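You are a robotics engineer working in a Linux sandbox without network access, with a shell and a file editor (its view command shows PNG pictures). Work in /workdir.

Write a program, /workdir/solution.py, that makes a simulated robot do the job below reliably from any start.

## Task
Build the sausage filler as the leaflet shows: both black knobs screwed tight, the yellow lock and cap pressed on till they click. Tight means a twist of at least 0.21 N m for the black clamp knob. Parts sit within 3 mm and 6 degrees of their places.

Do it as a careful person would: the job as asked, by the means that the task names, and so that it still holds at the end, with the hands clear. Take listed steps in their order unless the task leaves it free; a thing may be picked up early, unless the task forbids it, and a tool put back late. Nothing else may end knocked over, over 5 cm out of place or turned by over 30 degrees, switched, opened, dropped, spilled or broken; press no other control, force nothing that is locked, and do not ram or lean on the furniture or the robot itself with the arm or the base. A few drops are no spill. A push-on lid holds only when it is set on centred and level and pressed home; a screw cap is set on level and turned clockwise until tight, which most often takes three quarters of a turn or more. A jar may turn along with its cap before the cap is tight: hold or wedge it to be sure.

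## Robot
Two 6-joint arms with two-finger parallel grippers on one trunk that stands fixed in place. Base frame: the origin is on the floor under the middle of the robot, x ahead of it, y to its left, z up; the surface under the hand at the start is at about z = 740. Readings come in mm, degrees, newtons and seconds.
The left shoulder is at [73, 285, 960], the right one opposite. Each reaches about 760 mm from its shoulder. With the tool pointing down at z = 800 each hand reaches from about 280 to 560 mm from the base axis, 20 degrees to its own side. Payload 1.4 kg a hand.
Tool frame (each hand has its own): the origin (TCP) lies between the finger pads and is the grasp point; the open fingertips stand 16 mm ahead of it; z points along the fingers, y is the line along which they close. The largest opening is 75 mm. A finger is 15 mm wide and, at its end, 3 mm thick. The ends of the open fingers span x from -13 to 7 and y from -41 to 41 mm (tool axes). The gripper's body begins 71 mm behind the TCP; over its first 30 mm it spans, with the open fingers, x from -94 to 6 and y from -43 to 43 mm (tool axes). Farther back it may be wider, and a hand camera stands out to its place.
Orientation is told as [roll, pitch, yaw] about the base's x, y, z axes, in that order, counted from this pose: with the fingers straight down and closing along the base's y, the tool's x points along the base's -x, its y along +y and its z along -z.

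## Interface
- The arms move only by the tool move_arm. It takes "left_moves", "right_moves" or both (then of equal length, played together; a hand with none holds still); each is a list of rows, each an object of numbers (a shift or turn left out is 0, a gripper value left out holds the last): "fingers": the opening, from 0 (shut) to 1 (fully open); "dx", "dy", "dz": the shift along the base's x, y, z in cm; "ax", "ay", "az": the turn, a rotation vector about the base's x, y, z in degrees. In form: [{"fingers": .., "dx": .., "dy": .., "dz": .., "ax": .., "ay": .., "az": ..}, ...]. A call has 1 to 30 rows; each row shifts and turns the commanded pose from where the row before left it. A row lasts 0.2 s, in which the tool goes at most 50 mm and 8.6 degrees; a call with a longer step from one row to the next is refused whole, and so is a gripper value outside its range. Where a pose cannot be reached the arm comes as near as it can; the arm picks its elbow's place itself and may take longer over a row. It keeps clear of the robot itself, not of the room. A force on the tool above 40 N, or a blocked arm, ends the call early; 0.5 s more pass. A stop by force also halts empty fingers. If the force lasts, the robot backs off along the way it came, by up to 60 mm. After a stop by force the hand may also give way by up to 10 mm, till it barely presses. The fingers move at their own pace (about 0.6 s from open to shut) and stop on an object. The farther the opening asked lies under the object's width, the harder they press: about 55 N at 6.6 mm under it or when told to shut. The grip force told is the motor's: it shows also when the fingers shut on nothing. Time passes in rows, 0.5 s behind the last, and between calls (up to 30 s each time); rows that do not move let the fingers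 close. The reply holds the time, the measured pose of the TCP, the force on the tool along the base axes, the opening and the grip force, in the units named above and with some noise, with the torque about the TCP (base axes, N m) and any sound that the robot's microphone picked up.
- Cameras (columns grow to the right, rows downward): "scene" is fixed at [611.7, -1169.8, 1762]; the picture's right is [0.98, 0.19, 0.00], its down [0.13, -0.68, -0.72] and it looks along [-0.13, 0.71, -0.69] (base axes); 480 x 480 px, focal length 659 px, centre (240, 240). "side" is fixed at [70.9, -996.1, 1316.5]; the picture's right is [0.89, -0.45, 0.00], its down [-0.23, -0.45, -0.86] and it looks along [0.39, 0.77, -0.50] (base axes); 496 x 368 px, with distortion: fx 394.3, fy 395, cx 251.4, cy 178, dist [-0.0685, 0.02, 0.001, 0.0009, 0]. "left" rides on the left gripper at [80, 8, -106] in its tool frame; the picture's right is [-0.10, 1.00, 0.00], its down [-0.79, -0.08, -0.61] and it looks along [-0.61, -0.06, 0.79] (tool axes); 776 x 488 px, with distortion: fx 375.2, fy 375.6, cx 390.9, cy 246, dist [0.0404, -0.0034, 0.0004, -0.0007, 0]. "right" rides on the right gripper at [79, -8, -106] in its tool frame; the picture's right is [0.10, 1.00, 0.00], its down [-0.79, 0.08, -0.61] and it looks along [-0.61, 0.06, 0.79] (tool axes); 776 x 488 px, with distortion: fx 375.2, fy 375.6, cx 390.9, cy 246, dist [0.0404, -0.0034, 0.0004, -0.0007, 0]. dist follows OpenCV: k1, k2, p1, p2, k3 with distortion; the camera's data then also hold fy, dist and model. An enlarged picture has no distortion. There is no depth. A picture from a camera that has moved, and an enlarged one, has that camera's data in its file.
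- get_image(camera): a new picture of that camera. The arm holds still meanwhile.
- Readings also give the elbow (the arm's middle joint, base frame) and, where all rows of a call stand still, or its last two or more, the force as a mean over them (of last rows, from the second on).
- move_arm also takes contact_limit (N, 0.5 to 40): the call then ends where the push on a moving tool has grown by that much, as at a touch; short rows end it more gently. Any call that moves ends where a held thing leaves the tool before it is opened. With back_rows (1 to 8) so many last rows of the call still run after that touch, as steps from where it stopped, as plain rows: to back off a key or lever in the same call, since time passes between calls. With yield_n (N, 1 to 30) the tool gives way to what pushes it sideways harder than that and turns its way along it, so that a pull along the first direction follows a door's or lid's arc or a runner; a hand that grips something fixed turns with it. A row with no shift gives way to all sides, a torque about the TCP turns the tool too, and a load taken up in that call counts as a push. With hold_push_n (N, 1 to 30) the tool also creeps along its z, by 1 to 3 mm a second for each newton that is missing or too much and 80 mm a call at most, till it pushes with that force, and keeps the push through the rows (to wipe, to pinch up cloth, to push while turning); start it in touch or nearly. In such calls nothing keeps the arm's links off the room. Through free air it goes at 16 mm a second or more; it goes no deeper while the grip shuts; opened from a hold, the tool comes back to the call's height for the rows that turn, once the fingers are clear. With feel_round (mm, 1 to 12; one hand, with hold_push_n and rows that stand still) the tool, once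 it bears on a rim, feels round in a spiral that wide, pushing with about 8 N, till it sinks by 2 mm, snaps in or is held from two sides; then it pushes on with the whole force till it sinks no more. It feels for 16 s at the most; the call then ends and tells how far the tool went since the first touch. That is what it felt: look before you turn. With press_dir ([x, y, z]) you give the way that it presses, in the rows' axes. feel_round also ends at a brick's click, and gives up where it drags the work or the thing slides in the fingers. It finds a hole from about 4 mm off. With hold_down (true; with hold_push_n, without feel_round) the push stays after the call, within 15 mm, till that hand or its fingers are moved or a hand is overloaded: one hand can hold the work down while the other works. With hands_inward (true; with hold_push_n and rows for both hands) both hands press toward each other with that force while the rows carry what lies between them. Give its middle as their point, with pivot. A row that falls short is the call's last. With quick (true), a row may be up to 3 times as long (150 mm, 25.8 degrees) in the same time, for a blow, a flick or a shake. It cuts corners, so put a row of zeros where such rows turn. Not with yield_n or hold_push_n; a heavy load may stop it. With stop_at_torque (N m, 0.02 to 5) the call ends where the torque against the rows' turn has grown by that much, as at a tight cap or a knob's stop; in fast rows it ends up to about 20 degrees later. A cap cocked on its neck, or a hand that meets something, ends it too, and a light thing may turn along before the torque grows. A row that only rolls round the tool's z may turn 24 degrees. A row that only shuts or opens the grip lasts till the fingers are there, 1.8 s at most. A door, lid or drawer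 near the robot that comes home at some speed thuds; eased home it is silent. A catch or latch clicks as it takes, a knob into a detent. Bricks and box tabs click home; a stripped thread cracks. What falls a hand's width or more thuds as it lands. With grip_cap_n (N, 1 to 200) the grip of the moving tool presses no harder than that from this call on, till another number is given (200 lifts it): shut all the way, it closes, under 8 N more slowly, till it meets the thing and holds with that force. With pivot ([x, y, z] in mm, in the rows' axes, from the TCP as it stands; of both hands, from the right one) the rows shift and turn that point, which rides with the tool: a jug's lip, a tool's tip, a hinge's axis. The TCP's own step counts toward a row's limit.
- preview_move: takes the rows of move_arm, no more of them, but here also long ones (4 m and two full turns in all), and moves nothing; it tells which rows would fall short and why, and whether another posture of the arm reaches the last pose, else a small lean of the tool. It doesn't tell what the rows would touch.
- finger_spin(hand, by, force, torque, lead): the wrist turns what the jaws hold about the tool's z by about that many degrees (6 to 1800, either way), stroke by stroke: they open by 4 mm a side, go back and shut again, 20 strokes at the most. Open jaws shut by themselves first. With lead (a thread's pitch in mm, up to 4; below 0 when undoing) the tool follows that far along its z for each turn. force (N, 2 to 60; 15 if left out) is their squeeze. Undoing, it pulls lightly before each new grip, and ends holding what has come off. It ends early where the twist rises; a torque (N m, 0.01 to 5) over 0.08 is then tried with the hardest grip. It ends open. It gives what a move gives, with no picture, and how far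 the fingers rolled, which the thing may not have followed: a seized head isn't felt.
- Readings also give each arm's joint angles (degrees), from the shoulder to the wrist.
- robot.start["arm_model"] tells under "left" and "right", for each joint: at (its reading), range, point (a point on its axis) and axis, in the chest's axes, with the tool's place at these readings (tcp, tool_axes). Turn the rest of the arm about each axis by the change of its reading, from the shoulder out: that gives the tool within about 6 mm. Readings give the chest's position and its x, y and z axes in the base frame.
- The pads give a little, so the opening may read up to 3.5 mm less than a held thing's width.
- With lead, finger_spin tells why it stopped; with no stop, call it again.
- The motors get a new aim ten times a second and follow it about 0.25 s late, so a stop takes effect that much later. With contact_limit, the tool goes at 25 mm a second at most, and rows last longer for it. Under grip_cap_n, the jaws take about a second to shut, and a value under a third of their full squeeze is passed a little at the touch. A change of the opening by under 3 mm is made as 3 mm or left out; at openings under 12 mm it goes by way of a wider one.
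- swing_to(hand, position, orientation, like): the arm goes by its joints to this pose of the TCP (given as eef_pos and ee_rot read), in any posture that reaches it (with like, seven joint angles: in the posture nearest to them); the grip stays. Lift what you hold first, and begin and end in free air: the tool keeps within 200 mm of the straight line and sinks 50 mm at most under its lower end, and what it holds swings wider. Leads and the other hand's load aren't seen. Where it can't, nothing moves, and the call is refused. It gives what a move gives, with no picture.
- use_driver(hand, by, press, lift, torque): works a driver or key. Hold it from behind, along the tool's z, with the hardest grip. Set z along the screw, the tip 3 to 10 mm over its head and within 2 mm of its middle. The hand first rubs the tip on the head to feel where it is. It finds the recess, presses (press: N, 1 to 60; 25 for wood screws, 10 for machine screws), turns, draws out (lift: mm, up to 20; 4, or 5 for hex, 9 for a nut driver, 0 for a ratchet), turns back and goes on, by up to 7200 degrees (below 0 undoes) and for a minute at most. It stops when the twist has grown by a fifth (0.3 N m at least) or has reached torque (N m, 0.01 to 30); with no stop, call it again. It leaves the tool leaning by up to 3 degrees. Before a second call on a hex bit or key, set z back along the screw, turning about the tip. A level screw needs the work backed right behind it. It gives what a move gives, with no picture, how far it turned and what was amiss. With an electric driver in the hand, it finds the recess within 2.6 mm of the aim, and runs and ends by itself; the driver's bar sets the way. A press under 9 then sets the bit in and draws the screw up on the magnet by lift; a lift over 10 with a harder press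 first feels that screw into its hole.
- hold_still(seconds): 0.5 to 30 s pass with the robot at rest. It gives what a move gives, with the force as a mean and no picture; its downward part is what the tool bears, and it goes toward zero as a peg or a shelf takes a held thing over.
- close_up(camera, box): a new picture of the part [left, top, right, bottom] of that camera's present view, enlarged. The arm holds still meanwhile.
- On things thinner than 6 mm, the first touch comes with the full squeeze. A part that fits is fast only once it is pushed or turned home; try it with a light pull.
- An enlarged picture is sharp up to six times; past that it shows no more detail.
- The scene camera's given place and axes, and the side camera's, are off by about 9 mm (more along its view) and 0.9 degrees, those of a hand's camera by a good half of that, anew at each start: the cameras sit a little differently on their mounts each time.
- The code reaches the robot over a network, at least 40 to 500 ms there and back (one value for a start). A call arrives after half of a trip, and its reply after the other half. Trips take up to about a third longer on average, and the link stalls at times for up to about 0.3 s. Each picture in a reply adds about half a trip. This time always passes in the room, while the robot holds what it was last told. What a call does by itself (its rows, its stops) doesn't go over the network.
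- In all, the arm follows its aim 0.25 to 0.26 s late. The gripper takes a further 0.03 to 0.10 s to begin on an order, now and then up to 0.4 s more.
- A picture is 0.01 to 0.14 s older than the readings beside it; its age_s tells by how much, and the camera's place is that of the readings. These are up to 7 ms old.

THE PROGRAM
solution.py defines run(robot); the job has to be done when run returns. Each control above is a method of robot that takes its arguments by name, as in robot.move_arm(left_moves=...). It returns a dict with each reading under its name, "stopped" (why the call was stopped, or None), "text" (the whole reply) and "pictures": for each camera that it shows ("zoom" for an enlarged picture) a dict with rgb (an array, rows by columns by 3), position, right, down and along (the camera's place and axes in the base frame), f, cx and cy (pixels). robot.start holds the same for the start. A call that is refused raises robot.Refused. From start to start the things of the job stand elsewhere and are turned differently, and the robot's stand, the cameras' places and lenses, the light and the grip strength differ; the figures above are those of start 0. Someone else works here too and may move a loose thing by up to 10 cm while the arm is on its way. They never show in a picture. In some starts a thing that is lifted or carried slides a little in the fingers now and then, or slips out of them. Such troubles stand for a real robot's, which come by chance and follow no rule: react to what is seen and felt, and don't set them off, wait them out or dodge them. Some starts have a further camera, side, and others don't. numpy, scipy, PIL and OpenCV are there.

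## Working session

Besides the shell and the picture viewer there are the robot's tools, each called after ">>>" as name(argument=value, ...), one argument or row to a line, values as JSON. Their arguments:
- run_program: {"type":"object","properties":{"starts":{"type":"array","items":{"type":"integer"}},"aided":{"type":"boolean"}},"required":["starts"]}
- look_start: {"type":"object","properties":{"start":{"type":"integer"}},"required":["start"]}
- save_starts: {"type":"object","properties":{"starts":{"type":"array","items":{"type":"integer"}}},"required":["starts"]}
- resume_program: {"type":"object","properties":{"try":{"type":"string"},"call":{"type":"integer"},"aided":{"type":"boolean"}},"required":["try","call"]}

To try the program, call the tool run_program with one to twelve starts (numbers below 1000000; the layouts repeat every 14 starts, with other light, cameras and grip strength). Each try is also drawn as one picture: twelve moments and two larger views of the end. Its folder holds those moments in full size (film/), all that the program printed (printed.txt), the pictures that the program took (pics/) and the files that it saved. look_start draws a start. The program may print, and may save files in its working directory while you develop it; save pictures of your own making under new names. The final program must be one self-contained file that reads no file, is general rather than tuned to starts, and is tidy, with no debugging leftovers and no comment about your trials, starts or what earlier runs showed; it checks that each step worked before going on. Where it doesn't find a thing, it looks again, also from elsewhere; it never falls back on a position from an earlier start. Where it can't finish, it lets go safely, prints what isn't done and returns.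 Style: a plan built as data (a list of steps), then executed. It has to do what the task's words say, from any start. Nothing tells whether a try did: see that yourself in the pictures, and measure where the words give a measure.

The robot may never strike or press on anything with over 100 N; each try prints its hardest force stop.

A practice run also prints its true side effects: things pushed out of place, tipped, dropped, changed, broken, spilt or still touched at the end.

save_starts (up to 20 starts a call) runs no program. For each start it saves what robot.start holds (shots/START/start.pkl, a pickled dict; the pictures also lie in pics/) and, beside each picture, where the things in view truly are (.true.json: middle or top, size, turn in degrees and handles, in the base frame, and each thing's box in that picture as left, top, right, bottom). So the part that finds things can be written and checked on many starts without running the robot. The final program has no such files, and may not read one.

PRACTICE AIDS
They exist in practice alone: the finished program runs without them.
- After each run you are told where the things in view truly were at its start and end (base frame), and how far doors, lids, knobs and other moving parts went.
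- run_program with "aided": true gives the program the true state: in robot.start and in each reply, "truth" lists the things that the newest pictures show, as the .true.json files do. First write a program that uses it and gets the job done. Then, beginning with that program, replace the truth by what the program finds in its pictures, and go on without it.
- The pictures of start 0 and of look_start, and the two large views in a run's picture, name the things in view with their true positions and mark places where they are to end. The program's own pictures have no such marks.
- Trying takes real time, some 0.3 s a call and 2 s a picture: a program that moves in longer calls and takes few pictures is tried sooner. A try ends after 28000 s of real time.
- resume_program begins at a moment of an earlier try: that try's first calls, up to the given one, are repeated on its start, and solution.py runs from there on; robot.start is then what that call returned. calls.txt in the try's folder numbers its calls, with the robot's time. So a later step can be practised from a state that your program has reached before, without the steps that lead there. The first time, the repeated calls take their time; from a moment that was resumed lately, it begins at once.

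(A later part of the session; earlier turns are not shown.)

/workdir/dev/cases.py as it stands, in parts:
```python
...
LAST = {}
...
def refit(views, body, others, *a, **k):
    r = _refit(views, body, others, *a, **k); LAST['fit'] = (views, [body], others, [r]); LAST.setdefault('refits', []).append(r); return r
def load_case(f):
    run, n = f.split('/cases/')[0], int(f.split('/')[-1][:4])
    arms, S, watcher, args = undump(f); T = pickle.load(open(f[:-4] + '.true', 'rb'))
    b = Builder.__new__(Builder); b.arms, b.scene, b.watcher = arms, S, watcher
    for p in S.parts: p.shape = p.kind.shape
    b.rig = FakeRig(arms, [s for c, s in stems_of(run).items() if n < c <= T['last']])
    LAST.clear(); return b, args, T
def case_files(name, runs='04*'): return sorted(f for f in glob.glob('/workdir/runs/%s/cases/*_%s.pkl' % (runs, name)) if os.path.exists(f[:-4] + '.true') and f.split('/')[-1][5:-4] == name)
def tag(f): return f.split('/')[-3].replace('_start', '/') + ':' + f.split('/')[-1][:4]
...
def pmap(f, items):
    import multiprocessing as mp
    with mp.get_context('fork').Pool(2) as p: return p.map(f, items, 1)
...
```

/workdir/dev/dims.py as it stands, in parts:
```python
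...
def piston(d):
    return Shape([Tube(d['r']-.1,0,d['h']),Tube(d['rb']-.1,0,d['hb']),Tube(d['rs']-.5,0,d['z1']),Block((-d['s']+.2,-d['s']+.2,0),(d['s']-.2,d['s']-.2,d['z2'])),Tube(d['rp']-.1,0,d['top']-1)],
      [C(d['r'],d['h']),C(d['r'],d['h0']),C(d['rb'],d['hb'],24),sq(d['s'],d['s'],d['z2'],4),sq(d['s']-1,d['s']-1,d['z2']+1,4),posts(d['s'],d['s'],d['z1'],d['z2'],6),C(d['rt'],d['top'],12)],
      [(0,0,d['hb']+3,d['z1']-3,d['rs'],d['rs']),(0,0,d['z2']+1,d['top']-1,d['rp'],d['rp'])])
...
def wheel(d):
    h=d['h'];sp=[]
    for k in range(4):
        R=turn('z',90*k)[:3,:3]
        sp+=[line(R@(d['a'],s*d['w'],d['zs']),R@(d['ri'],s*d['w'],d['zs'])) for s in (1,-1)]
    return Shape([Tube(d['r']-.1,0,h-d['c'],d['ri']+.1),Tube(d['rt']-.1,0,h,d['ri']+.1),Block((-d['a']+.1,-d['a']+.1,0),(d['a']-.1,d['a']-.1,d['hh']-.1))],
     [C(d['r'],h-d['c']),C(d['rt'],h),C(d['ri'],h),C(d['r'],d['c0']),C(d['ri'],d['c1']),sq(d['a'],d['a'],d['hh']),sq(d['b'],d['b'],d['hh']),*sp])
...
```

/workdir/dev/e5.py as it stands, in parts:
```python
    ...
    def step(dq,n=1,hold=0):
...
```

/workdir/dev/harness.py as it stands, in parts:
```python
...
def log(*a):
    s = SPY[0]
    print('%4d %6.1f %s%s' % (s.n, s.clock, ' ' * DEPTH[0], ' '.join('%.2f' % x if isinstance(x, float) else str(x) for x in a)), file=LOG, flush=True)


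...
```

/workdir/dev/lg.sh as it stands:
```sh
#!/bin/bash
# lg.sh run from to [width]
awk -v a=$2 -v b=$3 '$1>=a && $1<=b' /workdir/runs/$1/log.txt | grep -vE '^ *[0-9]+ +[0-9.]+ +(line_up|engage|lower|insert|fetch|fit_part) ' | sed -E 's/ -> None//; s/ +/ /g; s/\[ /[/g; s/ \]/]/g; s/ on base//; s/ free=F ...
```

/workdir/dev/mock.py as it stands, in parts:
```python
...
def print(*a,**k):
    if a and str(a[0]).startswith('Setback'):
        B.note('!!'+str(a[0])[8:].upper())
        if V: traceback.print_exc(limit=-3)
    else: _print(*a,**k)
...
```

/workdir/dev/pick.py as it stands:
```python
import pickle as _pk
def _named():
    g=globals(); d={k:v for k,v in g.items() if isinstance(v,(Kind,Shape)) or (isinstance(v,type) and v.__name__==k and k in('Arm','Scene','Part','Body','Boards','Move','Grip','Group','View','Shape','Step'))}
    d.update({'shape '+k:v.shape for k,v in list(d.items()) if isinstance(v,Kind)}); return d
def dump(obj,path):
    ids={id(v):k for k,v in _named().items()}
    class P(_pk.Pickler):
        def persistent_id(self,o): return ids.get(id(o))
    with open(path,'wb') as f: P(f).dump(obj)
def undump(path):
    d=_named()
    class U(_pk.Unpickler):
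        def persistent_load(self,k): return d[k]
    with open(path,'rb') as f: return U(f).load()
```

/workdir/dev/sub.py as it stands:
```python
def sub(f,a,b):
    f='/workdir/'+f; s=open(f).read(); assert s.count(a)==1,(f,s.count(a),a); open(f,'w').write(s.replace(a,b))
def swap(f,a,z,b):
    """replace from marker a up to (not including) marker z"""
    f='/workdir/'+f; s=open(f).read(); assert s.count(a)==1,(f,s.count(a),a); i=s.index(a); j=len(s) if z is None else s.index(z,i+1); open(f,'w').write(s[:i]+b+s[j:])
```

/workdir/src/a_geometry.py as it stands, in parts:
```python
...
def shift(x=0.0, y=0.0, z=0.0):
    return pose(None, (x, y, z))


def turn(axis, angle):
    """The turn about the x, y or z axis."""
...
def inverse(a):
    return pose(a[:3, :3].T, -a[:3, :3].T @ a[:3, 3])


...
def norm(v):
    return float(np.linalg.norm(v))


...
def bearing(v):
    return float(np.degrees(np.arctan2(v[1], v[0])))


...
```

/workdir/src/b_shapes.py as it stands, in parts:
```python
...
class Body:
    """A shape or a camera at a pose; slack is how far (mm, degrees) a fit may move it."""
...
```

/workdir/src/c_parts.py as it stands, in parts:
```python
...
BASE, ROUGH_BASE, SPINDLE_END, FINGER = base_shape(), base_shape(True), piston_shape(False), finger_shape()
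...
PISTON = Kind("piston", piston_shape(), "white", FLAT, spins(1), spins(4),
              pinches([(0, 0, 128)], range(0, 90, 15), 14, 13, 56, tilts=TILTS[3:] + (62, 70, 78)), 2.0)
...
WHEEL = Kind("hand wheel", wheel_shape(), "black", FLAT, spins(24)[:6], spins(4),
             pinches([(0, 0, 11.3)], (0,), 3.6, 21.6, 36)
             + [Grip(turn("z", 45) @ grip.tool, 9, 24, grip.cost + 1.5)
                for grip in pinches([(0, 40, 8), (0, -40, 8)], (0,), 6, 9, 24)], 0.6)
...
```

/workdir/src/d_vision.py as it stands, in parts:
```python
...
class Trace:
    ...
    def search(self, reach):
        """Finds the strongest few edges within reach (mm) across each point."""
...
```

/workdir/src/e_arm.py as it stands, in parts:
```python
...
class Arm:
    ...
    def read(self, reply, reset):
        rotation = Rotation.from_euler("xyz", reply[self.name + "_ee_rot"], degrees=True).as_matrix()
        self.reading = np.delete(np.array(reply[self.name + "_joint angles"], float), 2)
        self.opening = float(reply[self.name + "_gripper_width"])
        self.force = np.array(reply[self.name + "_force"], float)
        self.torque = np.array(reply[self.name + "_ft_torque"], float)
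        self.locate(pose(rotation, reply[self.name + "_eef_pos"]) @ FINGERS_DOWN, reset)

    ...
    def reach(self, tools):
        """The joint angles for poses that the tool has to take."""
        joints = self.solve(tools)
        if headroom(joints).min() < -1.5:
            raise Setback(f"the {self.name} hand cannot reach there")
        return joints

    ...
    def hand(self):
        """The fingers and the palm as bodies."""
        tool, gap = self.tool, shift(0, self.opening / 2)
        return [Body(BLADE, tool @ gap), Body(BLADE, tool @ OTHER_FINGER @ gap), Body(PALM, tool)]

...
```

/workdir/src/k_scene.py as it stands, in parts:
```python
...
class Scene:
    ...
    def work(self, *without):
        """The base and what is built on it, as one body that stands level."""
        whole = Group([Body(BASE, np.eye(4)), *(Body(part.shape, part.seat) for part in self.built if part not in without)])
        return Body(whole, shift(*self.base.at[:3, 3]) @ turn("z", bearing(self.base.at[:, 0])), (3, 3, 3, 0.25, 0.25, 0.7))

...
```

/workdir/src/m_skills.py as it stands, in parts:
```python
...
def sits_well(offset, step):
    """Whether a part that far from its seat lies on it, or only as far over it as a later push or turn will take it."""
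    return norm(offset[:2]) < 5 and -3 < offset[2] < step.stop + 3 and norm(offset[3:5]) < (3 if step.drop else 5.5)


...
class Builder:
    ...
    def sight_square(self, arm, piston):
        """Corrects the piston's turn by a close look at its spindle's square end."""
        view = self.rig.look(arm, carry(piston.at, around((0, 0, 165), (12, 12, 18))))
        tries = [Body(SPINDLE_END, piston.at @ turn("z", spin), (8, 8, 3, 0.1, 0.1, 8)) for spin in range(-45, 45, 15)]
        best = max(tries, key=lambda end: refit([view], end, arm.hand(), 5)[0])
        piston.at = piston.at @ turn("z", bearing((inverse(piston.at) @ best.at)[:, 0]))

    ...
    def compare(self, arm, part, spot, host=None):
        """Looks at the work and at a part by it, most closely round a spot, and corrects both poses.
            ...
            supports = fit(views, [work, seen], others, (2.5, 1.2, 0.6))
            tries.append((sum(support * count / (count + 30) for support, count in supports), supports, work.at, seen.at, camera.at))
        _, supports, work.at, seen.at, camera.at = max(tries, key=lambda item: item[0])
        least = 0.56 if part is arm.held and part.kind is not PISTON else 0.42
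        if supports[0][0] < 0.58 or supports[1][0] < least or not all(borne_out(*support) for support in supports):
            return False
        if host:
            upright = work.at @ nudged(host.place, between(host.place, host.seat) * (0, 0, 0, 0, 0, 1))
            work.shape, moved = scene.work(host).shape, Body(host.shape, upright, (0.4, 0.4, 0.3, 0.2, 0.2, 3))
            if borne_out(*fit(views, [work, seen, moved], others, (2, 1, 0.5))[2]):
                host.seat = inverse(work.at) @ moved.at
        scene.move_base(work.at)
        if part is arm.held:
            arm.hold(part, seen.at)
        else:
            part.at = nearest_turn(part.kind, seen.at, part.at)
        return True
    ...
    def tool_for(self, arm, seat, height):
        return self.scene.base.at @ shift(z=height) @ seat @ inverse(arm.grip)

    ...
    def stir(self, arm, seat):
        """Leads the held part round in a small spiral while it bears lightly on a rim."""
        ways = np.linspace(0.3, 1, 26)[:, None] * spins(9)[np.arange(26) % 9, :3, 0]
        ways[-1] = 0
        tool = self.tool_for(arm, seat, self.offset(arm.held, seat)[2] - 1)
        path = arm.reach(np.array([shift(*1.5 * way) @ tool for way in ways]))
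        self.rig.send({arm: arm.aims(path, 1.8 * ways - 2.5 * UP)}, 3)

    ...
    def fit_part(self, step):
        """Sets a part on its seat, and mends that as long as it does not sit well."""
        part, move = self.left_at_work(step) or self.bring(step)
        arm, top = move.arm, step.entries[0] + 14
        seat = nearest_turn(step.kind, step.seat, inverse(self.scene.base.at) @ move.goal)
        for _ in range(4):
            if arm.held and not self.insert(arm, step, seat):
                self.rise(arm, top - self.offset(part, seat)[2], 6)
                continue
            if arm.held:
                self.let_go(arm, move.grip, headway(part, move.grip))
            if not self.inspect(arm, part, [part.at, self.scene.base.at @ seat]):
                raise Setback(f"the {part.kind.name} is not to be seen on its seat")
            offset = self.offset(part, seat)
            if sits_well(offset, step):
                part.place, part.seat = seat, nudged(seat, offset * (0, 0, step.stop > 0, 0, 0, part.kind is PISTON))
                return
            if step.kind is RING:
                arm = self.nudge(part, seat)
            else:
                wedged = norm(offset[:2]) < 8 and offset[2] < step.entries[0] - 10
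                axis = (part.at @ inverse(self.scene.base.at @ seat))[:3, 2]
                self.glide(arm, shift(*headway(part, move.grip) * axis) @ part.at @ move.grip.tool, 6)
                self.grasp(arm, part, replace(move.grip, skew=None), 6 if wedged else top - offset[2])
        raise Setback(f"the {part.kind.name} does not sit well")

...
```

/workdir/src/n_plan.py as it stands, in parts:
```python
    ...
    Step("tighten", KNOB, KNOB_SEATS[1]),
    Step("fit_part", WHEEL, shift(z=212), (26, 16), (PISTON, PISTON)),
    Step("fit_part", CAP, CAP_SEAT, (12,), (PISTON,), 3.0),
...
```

```bash
cd /workdir; cat > /tmp/sq2.py <<'E'
exec(open('/workdir/dev/cases.py').read())
import re
def one(job):
    f, yaw = job
    b, args, T = load_case(f)
    if args[1].kind is not WHEEL or len(args) < 4 or args[3] is None: return None
    host = args[3]; before = bearing(host.seat[:, 0])
    if not b.compare(*args): return None
    views, bodies, others, r = LAST['fit']; work, seen, moved = bodies
    out = []
    for vs in (views[-1:], views[1::2]):
        at = work.at @ host.seat
        tries = [Body(SPINDLE_END, at @ turn("z", spin), (3, 3, 2, 0.1, 0.1, 8)) for spin in range(-45, 45, 15)]
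        sc = [refit(vs, e, [work, seen, *others], 3) for e in tries]
        k = int(np.argmax([s[0] for s in sc]))
        out.append('%4.0f %.2f/%d (stay %.2f)' % ((bearing((inverse(work.at) @ tries[k].at)[:, 0]) - yaw + 45) % 90 - 45, *sc[k], sc[3][0]))
    return tag(f), args[2][2], round((before - yaw + 45) % 90 - 45), round((bearing(host.seat[:, 0]) - yaw + 45) % 90 - 45), out
jobs = []
for run in sorted(glob.glob('/workdir/runs/046_*')):
    L = open(run + '/log.txt').read().split('\n')
    y = [re.search(r'yaw [-\d.]+/(-?\d+)', l) for l in L if re.search(r'compare \w+ piston', l) and 'yaw' in l]
    if not y: continue
    ns = [int(l.split()[0]) for l in L if re.search(r'compare \w+ hand wheel.*piston', l)][:3]
    allf = case_files('compare', run.split('/')[-1])
    jobs += [([f for f in allf if int(f.split('/')[-1][:4]) < n][-1], float(y[-1][1])) for n in ns]
for r in pmap(one, jobs):
    if r: print(*r)
E
export OMP_NUM_THREADS=1 OPENBLAS_NUM_THREADS=1; time python3 /tmp/sq2.py
```

```text
046/42:0880 238.0 3 2 ['   2 0.94/43 (stay 0.93)', '   2 0.90/80 (stay 0.90)']
046/42:0887 228.0 2 2 [' -43 0.00/0 (stay 0.00)', '   1 0.89/34 (stay 0.88)']
046/43:1006 238.0 8 10 [' -35 0.00/0 (stay 0.00)', ' -18 0.88/18 (stay 0.86)']
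046/43:1015 228.0 10 9 [' -36 0.81/5 (stay 0.55)', ' -37 0.69/4 (stay 0.39)']
046/43:1034 238.0 9 11 [' -25 0.99/15 (stay 0.75)', ' -22 0.89/20 (stay 0.87)']
046/45:0840 238.0 2 0 ['   8 0.86/49 (stay 0.84)', ' -23 0.72/68 (stay 0.71)']
046/45:0847 228.0 0 5 [' -40 0.00/0 (stay 0.00)', '  -8 0.86/38 (stay 0.77)']
046/46:1097 238.0 2 0 ['  -1 1.00/4 (stay 1.00)', '   2 0.91/38 (stay 0.91)']
046/46:1104 228.0 1 1 [' -10 0.67/18 (stay 0.67)', '  -4 0.64/53 (stay 0.62)']
046/48:0966 238.0 4 10 ['  -2 0.88/12 (stay 0.78)', '  11 0.96/38 (stay 0.90)']
046/48:0978 228.0 9 9 [' -36 0.00/0 (stay 0.00)', '  27 0.98/21 (stay 0.97)']
046/48:0990 228.0 10 11 [' -34 0.00/0 (stay 0.00)', '  -2 0.97/38 (stay 0.74)']
046/50:1104 238.0 1 4 ['  20 0.96/13 (stay 0.80)', '  27 0.83/38 (stay 0.70)']
046/50:1115 228.0 4 2 [' -43 0.00/0 (stay 0.00)', '   2 0.97/16 (stay 0.97)']
046/51:1122 238.0 0 -1 [' -25 0.80/20 (stay 0.75)', '  -2 0.84/62 (stay 0.83)']
046/51:1133 228.0 0 -1 ['  44 0.00/0 (stay 0.00)', '  -1 0.98/29 (stay 0.98)']
046/53:0956 238.0 0 0 ['   1 0.96/44 (stay 0.96)', '   0 0.89/82 (stay 0.89)']
046/53:0967 228.0 -1 -4 ['  41 0.00/0 (stay 0.00)', '  10 0.99/20 (stay 0.99)']
046/54:1031 238.0 1 -2 [' -16 0.97/23 (stay 0.94)', ' -14 0.77/94 (stay 0.70)']
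046/54:1042 228.0 -2 2 [' -43 0.00/0 (stay 0.00)', '   2 0.94/17 (stay 0.94)']
046/55:1115 238.0 -5 -5 ['  10 0.89/6 (stay 0.61)', ' -35 0.82/44 (stay 0.76)']
046/55:1127 228.0 -6 -6 ['  39 0.00/0 (stay 0.00)', '  13 0.88/23 (stay 0.86)']
046/55:1138 228.0 -6 -5 ['  -5 0.75/4 (stay 0.75)', '   2 0.90/22 (stay 0.90)']
real	1m11.002s
user	2m5.214s
sys	0m1.780s
```

```bash
cd /workdir; cat src/e_arm.py src/i_rig.py
```

```text
# ---------------------------------------------------------------- the arms

SHOULDER = np.array([60.0, 300.0, 960.0])
REACH_OUT, UPPER_ARM, FOREARM, WRIST, ELBOW_BEND = 20.0, 264.0, 252.2, 74.1, 13.76
TOOL = np.array([44.0, 0.0, 166.2])
LOWEST = np.array([-148.0, -88.0, 2.0, -88.0, 2.0, -118.0])
HIGHEST = np.array([173.0, 118.0, 175.0, 88.0, 178.0, 118.0])
PLAY = np.array([0.3, 0.5, 0.5, 0.5, 0.58, 0.58])
USUAL_LAG = np.c_[PLAY, np.tile((0.055, -0.02, 0), (6, 1))]
NUDGES = np.vstack([np.zeros(6), 0.01 * np.eye(6)])
STIFFNESS = np.array([40.0, 45.0, 55.0, 10.0, 10.0, 9.0])
BACKLASH = np.array([0.16, 0.07, 0.02, 0.02, 0.05, 0.06])
OTHER_FINGER = np.diag([1.0, -1.0, 1.0, 1.0])
WIDEST = 75.0


def turns(axis, angles):
    i, j = ((1, 2), (2, 0), (0, 1))[axis]
    angles = np.radians(angles)
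    out = np.zeros(np.shape(angles) + (3, 3))
    out[..., axis, axis] = 1
    out[..., i, i] = out[..., j, j] = np.cos(angles)
    out[..., j, i] = np.sin(angles)
    out[..., i, j] = -out[..., j, i]
    return out


def chain(side, joints):
    """The tool's poses, and the places of the shoulder, the elbow, the two wrist joints and the wrist's motor."""
    q = np.moveaxis(np.asarray(joints, float), -1, 0)
    swing = turns(2, -side * q[0])
    shoulder = SHOULDER * (1, side, 1) + REACH_OUT * swing[..., 0]
    elbow = shoulder + UPPER_ARM * (swing @ turns(1, q[1]))[..., 2]
    wrist = elbow + FOREARM * (swing @ turns(1, q[1] + q[2] - ELBOW_BEND))[..., 2]
    pitch = swing @ turns(1, q[1] + q[2] + q[3])
    knuckle = wrist + WRIST * pitch[..., 2]
    tool = np.zeros(q.shape[1:] + (4, 4))
    tool[..., :3, :3] = pitch @ turns(0, side * (90 - q[4])) @ turns(2, -side * q[5])
    tool[..., :3, 3] = knuckle + tool[..., :3, :3] @ TOOL
    tool[..., 3, 3] = 1
    return tool, np.stack([shoulder, elbow, wrist, knuckle, knuckle - 58 * pitch[..., 0]], -2)


def solve(side, tools):
    """The joint angles that give the tool's poses; NaN where they are out of reach."""
    tools = np.asarray(tools, float)
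    knuckle = tools[..., :3, 3] - tools[..., :3, :3] @ TOOL - SHOULDER * (1, side, 1)
    swing = np.degrees(np.arctan2(knuckle[..., 1], knuckle[..., 0]))
    rest = turns(2, -swing) @ tools[..., :3, :3]
    pitch = np.degrees(np.arctan2(rest[..., 0, 2], rest[..., 2, 2])) % 360
    rest = turns(1, -pitch) @ rest
    sway = np.degrees(np.arctan2(-rest[..., 1, 2], rest[..., 2, 2]))
    spin = np.degrees(np.arctan2(-rest[..., 0, 1], rest[..., 0, 0]))
    out = np.hypot(knuckle[..., 0], knuckle[..., 1]) - REACH_OUT - WRIST * np.sin(np.radians(pitch))
    up = knuckle[..., 2] - WRIST * np.cos(np.radians(pitch))
    cosine = (out ** 2 + up ** 2 - UPPER_ARM ** 2 - FOREARM ** 2) / (2 * UPPER_ARM * FOREARM)
    bend = np.arccos(np.where(np.abs(cosine) <= 1, cosine, np.nan))
    lift = np.degrees(np.arctan2(out, up) - np.arctan2(FOREARM * np.sin(bend), UPPER_ARM + FOREARM * np.cos(bend)))
    elbow = np.degrees(bend) + ELBOW_BEND
    return np.stack([-side * swing, lift, elbow, pitch - lift - elbow, 90 - side * sway, -side * spin], -1)


def headroom(joints):
    """How many degrees the joints keep from their limits and from a stretched elbow."""
    lowest = np.maximum(LOWEST, (-80, -88, ELBOW_BEND + 8, -88, 12, -118))
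    highest = np.minimum(HIGHEST, (100, 118, 175, 88, 168, 118))
    return np.nan_to_num(np.minimum(joints - lowest, highest - joints).min(-1), nan=-90)


def hand_points():
    """Points of one finger, its pad on y = 0, and of the rest of the hand, in the tool's axes."""
    finger = [(x, y, z) for z in spaced(-62, 16)
              for x in spaced(np.interp(z, (-52, -41, 16), (-96, -59, -5)), 6.5, 8)
              for y in (0, np.interp(z, (-54, -11, 15), (25.5, 7.7, 3.1)))]
    return np.array(finger), np.vstack([solid.skin(14) for solid in HOUSING.solids])


FINGER_POINTS, HOUSING_POINTS = hand_points()


def hand_skin(opening):
    finger = FINGER_POINTS + (0, opening / 2, 0)
    return np.vstack([finger, finger * (1, -1, 1), HOUSING_POINTS])


class Arm:
    """What is known of one arm. Its joints' readings are off by the offsets and lag behind their aim."""

    def __init__(self, name, start):
        self.name, self.side = name, 1 if name == "left" else -1
        self.shoulder = SHOULDER * (1, self.side, 1)
        self.offsets, self.root = np.zeros(6), np.eye(4)
        self.lag, self.doubt = USUAL_LAG.copy(), np.tile(np.diag([0.15, 0.025, 0.025, 0.15]) ** 2, (6, 1, 1))
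        self.held = self.grip = self.aim = self.push = None
        self.read(start, True)
        picture = start["pictures"][name]
        self.mount = self.seen_mount = self.told_mount = inverse(chain(self.side, self.reading)[0]) @ camera_pose(picture)
        self.lens = picture["f"], np.array([picture["cx"], picture["cy"]]), np.array(picture["rgb"].shape[1::-1], float)

    def read(self, reply, reset):
        rotation = Rotation.from_euler("xyz", reply[self.name + "_ee_rot"], degrees=True).as_matrix()
        self.reading = np.delete(np.array(reply[self.name + "_joint angles"], float), 2)
        self.opening = float(reply[self.name + "_gripper_width"])
        self.force = np.array(reply[self.name + "_force"], float)
        self.torque = np.array(reply[self.name + "_ft_torque"], float)
        self.locate(pose(rotation, reply[self.name + "_eef_pos"]) @ FINGERS_DOWN, reset)

    def locate(self, told_tool, reset=False):
        reading = solve(self.side, told_tool)
        if np.isfinite(reading).all():
            self.reading = reading
        if reset:
            self.aim, self.push, self.astray = self.reading.copy(), np.zeros(6), True
        self.sensed = self.reading + BACKLASH * np.clip((self.reading - self.aim + self.push) / (0.8 * PLAY), -1, 1)
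        if self.held is not None:
            self.held.at = self.tool @ self.grip

    def hold(self, part, at):
        """Takes the part to be in the fingers at that pose, turned about a round part's axis as before."""
        if part.kind.symmetry is ROUND:
            at = at @ turn("z", bearing((inverse(at) @ part.at)[:, 0]))
        self.held, self.grip, part.at = part, inverse(self.tool) @ at, at

    @property
    def joints(self):
        return self.sensed + self.offsets

    @property
    def tool(self):
        return self.tools(self.joints)

    def tools(self, joints):
        return self.root @ chain(self.side, joints)[0]

    def solve(self, tools):
        return solve(self.side, inverse(self.root) @ tools)

    def reach(self, tools):
        """The joint angles for poses that the tool has to take."""
        joints = self.solve(tools)
        if headroom(joints).min() < -1.5:
            raise Setback(f"the {self.name} hand cannot reach there")
        return joints

    def posture(self, swing, radius, tilt, twist=0.0, height=990.0):
        """The joints for a hand in the arm's own plane, turned about its axis by the twist."""
        spot = self.shoulder * (1, 1, 0) + carry(turn("z", swing), (radius, 0, height))
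        return solve(self.side, hand_at(spot, swing, tilt) @ turn("z", -twist))

    def hand(self):
        """The fingers and the palm as bodies."""
        tool, gap = self.tool, shift(0, self.opening / 2)
        return [Body(BLADE, tool @ gap), Body(BLADE, tool @ OTHER_FINGER @ gap), Body(PALM, tool)]

    def view(self, picture):
        view = View(picture, Body(None, self.tool @ self.mount))
        view.screen(self.hand())
        return view

    def rates(self, joints, point):
        """How a point given in the tool's axes moves with each joint, in mm a degree."""
        moved = self.tools(joints[..., None, :] + NUDGES)
        places = moved[..., :3, :3] @ point + moved[..., :3, 3]
        return (places[..., 1:, :] - places[..., :1, :]) / 0.01

    def give(self, joints, force, point=(0, 0, 0)):
        """How far the aim must lie beyond the joints for the tool to push with that force."""
        torques = (self.rates(joints, np.array(point, float)) @ np.asarray(force, float)[..., None])[..., 0]
        return torques * np.degrees(1) ** 2 / 1000 / STIFFNESS

    def aims(self, path, force=(0, 0, 0)):
        """The aims that draw the joints along a path in spite of their friction, their load and a force to exert."""
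        pushes = self.give(path, force, (0, 0, 0) if self.held is None else self.grip[:3, 3])
        if self.held is not None:
            pushes += self.give(path, self.held.kind.weight * UP, carry(self.grip, self.held.kind.centre))
        pushes = self.push + np.minimum(np.arange(1, len(path) + 1) / min(len(path), 3), 1)[:, None] * (pushes - self.push)
        moves = np.diff(np.vstack([self.joints, path]), axis=0)
        down, up = ((self.lag_terms(path, way) * self.lag).sum(-1) + way * BACKLASH for way in (-1, 1))
        lead = (self.aim - self.push + self.offsets - self.joints).clip(down[0] - 0.2, up[0] + 0.2)
        done, out = np.zeros(6), []
        for k, move in enumerate(moves):
            done = np.where(done * move < 0, 0, done) + move
            lead = np.where(done > 0.08, up[k], np.where(done < -0.08, down[k], lead))
            out.append(path[k] - self.offsets + lead)
        self.driven, self.push = np.sign(done) * (np.abs(done) > 0.08), pushes[-1]
        return np.array(out) + pushes

    def lag_terms(self, joints, way):
        """What a joint's lag is made of when it is driven that way: friction, friction under load, sag and bias."""
        tools, places = chain(self.side, joints[..., None, :] + NUDGES)
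        energy = places[..., 2] @ (0, 9, 9, 3.5, 0) + 10 * (tools[..., 2, :] @ (-44, 0, -110, 1))
        load = (energy[..., :1] - energy[..., 1:]) / 0.01 * np.degrees(1) ** 2 / 1000 / STIFFNESS
        return np.stack(np.broadcast_arrays(way, way * np.abs(load), load, 1), -1)

    def learn(self):
        """Learns from what the joints that were just driven through free air fell short by."""
        terms = self.lag_terms(self.joints, self.driven)
        usual, bound = (terms * USUAL_LAG).sum(1), 0.55 + 0.05 * np.abs(terms[:, 2])
        short = np.clip(self.aim - self.push - self.reading, usual - bound, usual + bound)
        for k in np.flatnonzero(self.driven):
            spread = self.doubt[k] @ terms[k]
            gain = spread / (terms[k] @ spread + 0.2 ** 2)
            self.lag[k] += gain * (short[k] - terms[k] @ self.lag[k])
            self.doubt[k] += np.diag([0.05, 0, 0, 0.06]) ** 2 - np.outer(gain, spread)

    def rows(self, aims):
        """The rows that lead through these aims, split where a step would be too long."""
        rows, tools = [], chain(self.side, np.vstack([self.aim, aims]))[0]
        for a, b in zip(tools, tools[1:]):
            step = between(a, b) * (0.1, 0.1, 0.1, 1, 1, 1)
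            count = int(max(norm(step[:3]) / 4.9, norm(step[3:]) / 8.5)) + 1
            rows += [dict(zip(("dx", "dy", "dz", "ax", "ay", "az"), (step / count).tolist()))] * count
        return rows


def paced(side, paths, pace):
    """Spreads joint paths of equal length over rows, with a soft start and end; pace is in mm a row."""
    costs = []
    for arm_side, path in zip(side, paths):
        tools = chain(arm_side, path)[0]
        steps = np.array([between(a, b) for a, b in zip(tools, tools[1:])])
        costs += [np.linalg.norm(steps[:, :3], axis=1), 6.5 * np.linalg.norm(steps[:, 3:], axis=1),
                  5.0 * np.abs(np.diff(path, axis=0)).max(1)]
    covered = np.r_[0, np.cumsum(np.max(costs, 0) + 1e-9)]
    count = int(np.ceil(covered[-1] / pace))
    speeds = np.r_[0.35, 0.7, np.ones(count - 2), 0.7, 0.35] if count > 2 else np.ones(max(count, 1))
    marks = np.cumsum(speeds) / speeds.sum() * covered[-1]
    return [np.stack([np.interp(marks, covered, column) for column in path.T], 1) for path in paths]


def joined(*corners):
    """A fine path through joint angles."""
    parts = [np.linspace(a, b, int(np.abs(b - a).max() / 2) + 2)[1:] for a, b in zip(corners, corners[1:])]
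    return np.vstack([corners[0], *parts])


# ---------------------------------------------------------------- the robot's controls

class Rig:
    """The robot with both arms, driven by joint paths."""

    def __init__(self, robot):
        self.robot = robot
        self.arms = [Arm(name, robot.start) for name in ("left", "right")]
        self.clicked = False

    def other(self, arm):
        return self.arms[arm is self.arms[0]]

    def call(self, control, moving, **arguments):
        """Runs a control and takes in its readings. Tells whether it ran to its end."""
        reply = getattr(self.robot, control)(**arguments)
        ended = not reply["stopped"] and not re.search("commanded pose is now|out of reach", reply["text"])
        for arm in self.arms:
            arm.read(reply, arm in moving and not ended)
        self.clicked |= bool(re.search("heard:.*(click|snap)", reply["text"]))
        for arm in moving:
            if arm.held and "left the tool" in reply["text"]:
                raise Setback(f"the {arm.held.kind.name} has slipped from the fingers")
        return ended

    def regain(self, arm):
        """Sets the arm's aim anew: it drifts near the joints' limits, and after a stop it is known only roughly."""
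        told = chain(arm.side, arm.aim)[0] @ FINGERS_DOWN
        with contextlib.suppress(self.robot.Refused):
            arm.astray = not self.call("swing_to", [arm], hand=arm.name, position=told[:3, 3].tolist(),
                                       orientation=Rotation.from_matrix(told[:3, :3]).as_euler("xyz", degrees=True).tolist(),
                                       like=np.insert(arm.aim, 2, 0).tolist())

    def send(self, aims, rest=0, **options):
        """Leads arms through their aims together and lets them rest for some rows."""
        rows = {arm: arm.rows(path) for arm, path in aims.items()}
        count = max(map(len, rows.values())) + rest
        for arm, path in aims.items():
            rows[arm] += [{}] * (count - len(rows[arm]))
            arm.aim = path[-1]
        return all(self.call("move_arm", aims, **{arm.name + "_moves": rows[arm][k:k + 30] for arm in aims}, **options)
                   for k in range(0, count, 30))

    def follow(self, paths, pace=35.0, rest=3, free=True, force=(0, 0, 0), **options):
        """Leads arms along joint paths; free tells that they touch nothing."""
        spread = paced([arm.side for arm in paths], list(paths.values()), pace)
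        ended = self.send({arm: arm.aims(path, force) for arm, path in zip(paths, spread)}, rest, **options)
        for arm in paths:
            if free and not arm.astray:
                arm.learn()
        return ended

    def swing(self, goals, rest=3):
        """Leads arms together straight to these joint angles."""
        return self.follow({arm: np.linspace(arm.joints, goal, 40) for arm, goal in goals.items()}, rest=rest)

    def fingers(self, arm, gap, **options):
        row = {"fingers": float(np.clip(gap / WIDEST, 0, 1))}
        return self.call("move_arm", [arm], **{arm.name + "_moves": [row]}, **options)

    def picture(self, arm, points=None):
        """A picture of the hand's camera, enlarged as far as it still holds these points."""
        zoom = 1.0
        if points is not None:
            local = carry(inverse(arm.tool @ arm.mount), points)
            focal, centre, size = arm.lens
            pixels = (local[:, :2] / np.maximum(local[:, 2:], 20) * focal + centre).clip(0, size)
            zoom = min(5.0, (size / (np.ptp(pixels, axis=0) + 30)).min())
        if zoom < 1.25:
            picture = self.robot.get_image(camera=arm.name)["pictures"][arm.name]
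        else:
            half = size / zoom / 2
            middle = ((pixels.min(0) + pixels.max(0)) / 2).clip(half, size - half)
            picture = self.robot.close_up(camera=arm.name, box=np.r_[middle - half, middle + half].tolist())["pictures"]["zoom"]
        arm.locate(camera_pose(picture) @ inverse(arm.told_mount))
        return picture

    def look(self, arm, points=None):
        picture = self.picture(arm, points)
        return arm.view(picture)
```

```bash
cd /workdir; python3 - <<'E'
exec(open('dev/sub.py').read())
sub('src/m_skills.py', '''        """Leads the held part round in a small spiral while it bears lightly on a rim."""''', '''        """Leads the held part round in a small spiral while it bears lightly on a rim; the wheel is also turned to and fro."""''')
sub('src/m_skills.py', '''        tool = self.tool_for(arm, seat, self.offset(arm.held, seat)[2] - 1)
        path = arm.reach(np.array([shift(*1.5 * way) @ tool for way in ways]))''', '''        height, twist = self.offset(arm.held, seat)[2] - 1, 12 * (arm.held.kind is WHEEL)
        path = arm.reach(np.array([shift(*1.5 * way) @ self.tool_for(arm, seat @ turn("z", twist * way[0]), height) for way in ways]))''')
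sub('src/n_plan.py', '(26, 16), (PISTON', '(26, 14), (PISTON')
sub('src/m_skills.py', '''        best = max(tries, key=lambda end: refit([view], end, arm.hand(), 5)[0])
        piston.at = piston.at @ turn("z", bearing((inverse(piston.at) @ best.at)[:, 0]))''', '''        (support, count), best = max(((refit([view], end, arm.hand(), 5), end) for end in tries), key=lambda item: item[0])
        if support > 0.55 and count > 60:
            piston.at = piston.at @ turn("z", bearing((inverse(piston.at) @ best.at)[:, 0]))''')
sub('src/m_skills.py', '(0.4, 0.4, 0.3, 0.2, 0.2, 3))', '(0.4, 0.4, 0.3, 0.2, 0.2, 1))')
sub('src/m_skills.py', '''    return norm(offset[:2]) < 5 and -3 < offset[2] < step.stop + 3 and norm(offset[3:5]) < (3 if step.drop else 5.5)''',
 '''    upright = norm(offset[3:5]) < (3 if step.drop else 5.5) and abs(offset[5]) * (step.kind is WHEEL) < 4.5
    return upright and norm(offset[:2]) < 5 and -3 < offset[2] < step.stop + 3''')
sub('src/m_skills.py', '''            offset = self.offset(part, seat)
            if sits_well(offset, step):''', '''            if part.kind is PISTON:
                self.sight_square(arm, part)
            offset = self.offset(part, seat)
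            if sits_well(offset, step):''')
E
grep -l "slipped" runs/04*/log.txt; grep -h "slipped" runs/04*/log.txt | cut -c1-150; dev/lg.sh 046_start52 1 2000 260 | grep -B22 -A6 -m1 "slipped"
```

```text
runs/043_start35/log.txt
runs/043_start39/log.txt
runs/046_start52/log.txt
 384  797.3  !!!! Setback: the red bridge has slipped from the fingers. call < <genexpr> < send < follow < follow < drive < travel < bring < fit_part 
 324  694.2  !!!! Setback: the piston has slipped from the fingers. call < <genexpr> < send < follow < follow < rise < grasp < fit_part < do
 398  862.5  !!!! Setback: the red bridge has slipped from the fingers. call < <genexpr> < send < follow < follow < rise < grasp < take < park < uncov
 390  765.0  !!!! Setback: the piston has slipped from the fingers. call < <genexpr> < send < follow < follow < drive < travel < bring < fit_part < do
 372 732 #### checkpoint before step 8 cpu 108
 372 732 do fit_part piston
 372 732 left_at_work fit_part piston
 372 732 bring fit_part piston
 372 732 uncover Kind(name='piston', shape=<<run_path>.Shape object at 0x7fba
 372 732 take piston Move(left tilt 70->70 cost 9.1)
 375 739.8 ! swing_to {'hand': 'right', 'position': [228.0127551506862, -468.59818672055644, 1029.7491392463085], 'orientation': [-3.6596927503746453, -6.5011906005646, -17.619133623227548], 'like': [-40.41442676605898, -4.492439044926174, 0.0, 96.859596226163
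 375 739.8 drive right [-40 -5.1 97.4 81.7 90.5 -25] -> True q [-40 -4 97 82 90 -25] F [-1 3 -4]
 377 746.6 ! swing_to {'hand': 'left', 'position': [771.6933658904804, 223.92627193210177, 894.0870283648607], 'orientation': [-14.693091645945294, -69.09808106486877, 17.033681016154336], 'like': [7.502190136957698, 65.15605447255876, 0.0, 50.6255314444764, -
 377 746.6 drive left [7 64 51.8 -5.1 98.9 3.4] -> True q [7 64 51 -5 99 3] F [-6 2 2]
 379 746.6 sight_square left piston sup 0.85/41 yaw 7.5 true 7.0
 379 746.6 sight left piston 16 -> True sup 0.85/41 err [1.8 4.1 1.1] est [442.7 93.9 89.6] true [440.7 90 89] tilt 0.0/0 yaw 7.5/97.0
 380 749.7 glide left [763.1 233.8 882.1] -> True miss [1.8 -0.5 6.1 -0 -0.8 -0] F [-3 0 3]
 382 749.7 sight_square left piston sup 0.56/43 yaw 4.8 true 7.0
 382 749.7 sight left piston 5 -> True sup 0.56/43 err [2.5 4.2 1.6] est [443.4 93.6 90.1] true [440.7 90 89] tilt 0.0/0 yaw 4.8/97.0
 382 749.7 grasp left piston  40.00
 384 754.2 settle left [763.9 233.6 882.7] [0 0 0] 2.00 2 miss [0.3 -1.6 1.5 -0.1 -0.2 -0] F [9 -1 -3]
 385 756.5 glide left [763.9 233.6 866.7] 6 -> True miss [2 -2.1 3.7 -0.2 -0.6 -0.4] F [-4 0 3]
 386 758.1 settle left [763.9 233.6 866.7] [0 0 0] 2.20 3 miss [-0.3 1.1 0.4 0.3 0.4 0] F [-1 1 3]
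 389 762 sight_held left 6 -> True sup 0.70/30 open 12.2 err [0.6 3.7 7.6] tilt 5.9
 389 762 =take -> True opening 12.2
 390 765 ! move_arm {} stopped in row 6 (left hand): the held thing left the tool; the commanded pose is now the measured one
 390 765 !!!! Setback: the piston has slipped from the fingers call < <genexpr> < send < follow < follow < drive < travel < bring < fit_part < do
 390 765 back_out
 396 777.2 ! swing_to {'hand': 'left', 'position': [218.04986451648986, 450.6385282263792, 1032.9094621243096], 'orientation': [0.9428055576287339, -5.616494351267162, 19.27578999405755], 'like': [-40.3553828847537, -6.708675512459372, 0.0, 98.06969697476411, 
 396 777.2 drive left [-40 -5.1 97.4 81.7 90.5 -25] -> True q [-40 -5 97 82 90 -25] F [4 1 2]
 398 779.4 ! swing_to {'hand': 'right', 'position': [229.07112064903902, -463.34715851675287, 1028.2144602560302], 'orientation': [-4.025367949840291, -7.348714545677047, -17.76385999314773], 'like': [-39.35275083663607, -5.918535402126018, 0.0, 98.47521869767
 398 779.4 drive right [-40 -5.1 97.4 81.7 90.5 -25] -> True q [-40 -5 98 81 90 -25] F [2 -3 2]
 398 779.4 look_round
```

```bash
cd /workdir; dev/lg.sh 043_start39 285 330 200 | grep -v "swing_to" | tail -32; grep "^39[0-1] " -A14 runs/046_start52/replies.txt | cut -c1-160 | grep -i "left_\|stopped\|heard" | head -20; rm -f /tmp/m.png; python3 - <<'E'
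import cv2, numpy as np, glob
R='runs/046_start52/'
print(sorted(glob.glob(R+'ov/03[78]*')))
ims=[cv2.imread(f) for f in sorted(glob.glob(R+'ov/038[29]*'))]+[cv2.imread(f) for f in sorted(glob.glob(R+'film/*'))[-2:]]
ims=[cv2.resize(i,(int(i.shape[1]*420/i.shape[0]),420)) for i in ims]
cv2.imwrite('/tmp/m.png',np.hstack(ims))
E
```

```text
 289 632.6 watch right [0 0 169.1] 124 left
 291 632.6 sight_held right 4 <<run_path>.View object at 0x7f4587e85d50> -> True sup 0.66/116 open 13.2 err [3.2 -1 2.9] tilt 0.4
 293 632.6 compare right piston [0 0 169.1] -> True sup 0.66/974 0.60/512 true [2 -4.6 272] relerr [-1 0.3 1] base [2.8 -3.5 0.4 0.8] tilt 1.4/2 yaw 90.4/91
 294 639.1 glide right [439.7 -238.4 1039.4] 4 -> True miss [-0.5 1 -0.9 0.1 0.2 0.1] F [-9 -2 -8]
 294 639.1 settle right [438.9 -238.6 1038.9] [52.8 0.3 114.3] 2.00 5 True miss [-1.3 0.8 -1.4 0.1 -0.4 0.1] F [-9 -2 -8]
 296 639.1 sight_held right 4 <<run_path>.View object at 0x7f457210ff50> -> True sup 0.68/119 open 13.2 err [3.5 -1.3 2.6] tilt 0.6
 298 639.1 compare right piston [0 0 169.1] barrel -> True sup 0.67/769 0.63/522 0.86/205 true [1 0.3 262] relerr [-0.8 -0.1 1.2] base [2.2 -2.3 0.5 0.5] tilt 0.9/1 yaw 90.4/91
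 303 650.9 settle right [440.1 -239 1039.5] [52.9 0.3 114.8] 0.60 5 True miss [-0.3 -1 -1.5 -0 0.2 -0.4] F [-5 -1 -6]
 304 653.8 dip miss [0.1 1 -2.1 0.3 0.3 0.2] dq [0.02, 1.51, -0.23, 0.18, 0.41, 0.07] F [-6 -1 -5]
 304 653.8 =engage -> [0.1 0.4 59.1] offset [0.9 0.8 106.2 -0.5 -0.5 0.1]
 305 656.7 glide right [441 -239.3 1018.1] 5 force=[0 0 0] -> True miss [0.6 0.5 -1.3 0.1 -0 -0.1] F [8 2 1]
 306 659.2 glide right [440.6 -239.3 1005.4] 5 force=[0 0 0] -> True miss [1.2 0.1 -2.4 -0 0.1 -0.1] F [8 0 1]
 307 661.8 glide right [440.3 -239.1 993.9] 5 force=[0 0 0] -> True miss [0.9 -0.3 -0.6 -0 0.1 -0.2] F [1 0 1]
 308 664.3 glide right [440.2 -238.7 980.5] 5 force=[0 0 0] -> True miss [0.5 0.7 -0.4 -0 -0 0] F [1 0 0]
 309 666.8 glide right [440.3 -239.1 966.9] 5 force=[0 0 0] -> True miss [0.9 1.2 0.3 -0 0.1 0.2] F [1 0 1]
 310 669.1 glide right [440.2 -239.4 952.6] 5 force=[0 0 0] -> True miss [1.1 0.5 -1.1 -0 0.3 0.2] F [0 0 1]
 311 671.4 glide right [440.4 -239.3 939.7] 5 force=[0 0 0] -> True miss [0.9 -0.5 -1 0.2 -0.1 -0.1] F [-1 -1 1]
 312 673.9 glide right [440.1 -238.9 926.7] 5 force=[0 0 0] -> True miss [1 0.1 -1.3 -0 -0 -0.2] F [-0 0 -0]
 313 675.4 glide right [440 -238.8 926] 5 force=[0 0 0] -> True miss [0.5 0.6 -0.8 0 0.1 -0] F [1 -0 2]
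 313 675.4 =lower -> True offset [1 -1 0.8 0.1 -0 0]
 314 677 glide right [439.5 -239.5 926.8] -> True miss [0.1 0.2 0.5 0 -0.1 0.1] F [-2 1 4]
 316 680.5 let_go right  30 
 320 680.5 compare right piston [0 -0 237.6] -> True sup 0.75/1176 0.61/228 true [1.4 -1.7 148] relerr [-0.2 2.4 0.3] base [0.9 -3.2 -0.1 0.1] tilt 1.3/0 yaw 90.2/90
 320 680.5 inspect right piston  -> True hue 0.37/52 0.49/43 0.81/21 0.33/12
 320 680.5 grasp right piston  124.00
 321 686 settle right [437 -240.9 945.9] [0 0 0] 2.00 2 miss [1.6 0.2 0.5 -0.1 -0.4 -0] F [7 2 2]
 322 688.5 glide right [437 -240.9 929.9] 6 -> True miss [1.3 1.5 1.1 -0 -0.1 0.1] F [-0 1 2]
 322 688.5 settle right [437 -240.9 929.9] [0 0 0] 2.20 3 miss [1.3 1.5 1.1 -0 -0.1 0.1] F [-0 1 2]
 324 694.2 ! move_arm {} heard: thud / stopped in row 17 (right hand): the held thing left the tool; the commanded pose is now the measured one
 324 694.2 !!!! Setback: the piston has slipped from the fingers call < <genexpr> < send < follow < follow < rise < grasp < fit_part < do
 324 694.2 back_out
 329 707.5 drive left [-40 -5.1 97.4 81.7 90.5 -25] -> True q [-40 -5 96 83 91 -26] F [5 3 3]
left_eef_pos: [736.9, 145.4, 1014.7]
left_ee_rot: [-30.6, -77.0, 20.6]
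left_force: [0.6, -0.3, 0.2]
left_ft_torque: [-0.05, 0.02, 0.0]
left_gripper_width: 0.0
left_grasp_force: 37.8
left_joint angles: [12.9, 48.2, 0.0, 62.8, -9.8, 92.2, 7.1]
left_elbow: [270.9, 251.0, 1136.2]
left_eef_pos: [736.9, 145.4, 1014.7]
left_ee_rot: [-30.6, -77.0, 20.6]
left_force: [1.6, -0.8, 0.2]
left_mean force: [0.62, -0.06, 0.13]
left_ft_torque: [0.03, 0.03, 0.03]
left_gripper_width: 0.0
left_grasp_force: 38.2
left_joint angles: [12.9, 48.2, 0.0, 62.8, -9.8, 92.2, 7.1]
left_elbow: [270.9, 251.0, 1136.2]
['runs/046_start52/ov/0372_cmp.jpg', 'runs/046_start52/ov/0379_sight.jpg', 'runs/046_start52/ov/0379_square.jpg', 'runs/046_start52/ov/0382_sight.jpg', 'runs/046_start52/ov/0382_square.jpg', 'runs/046_start52/ov/0389_held.jpg']
```

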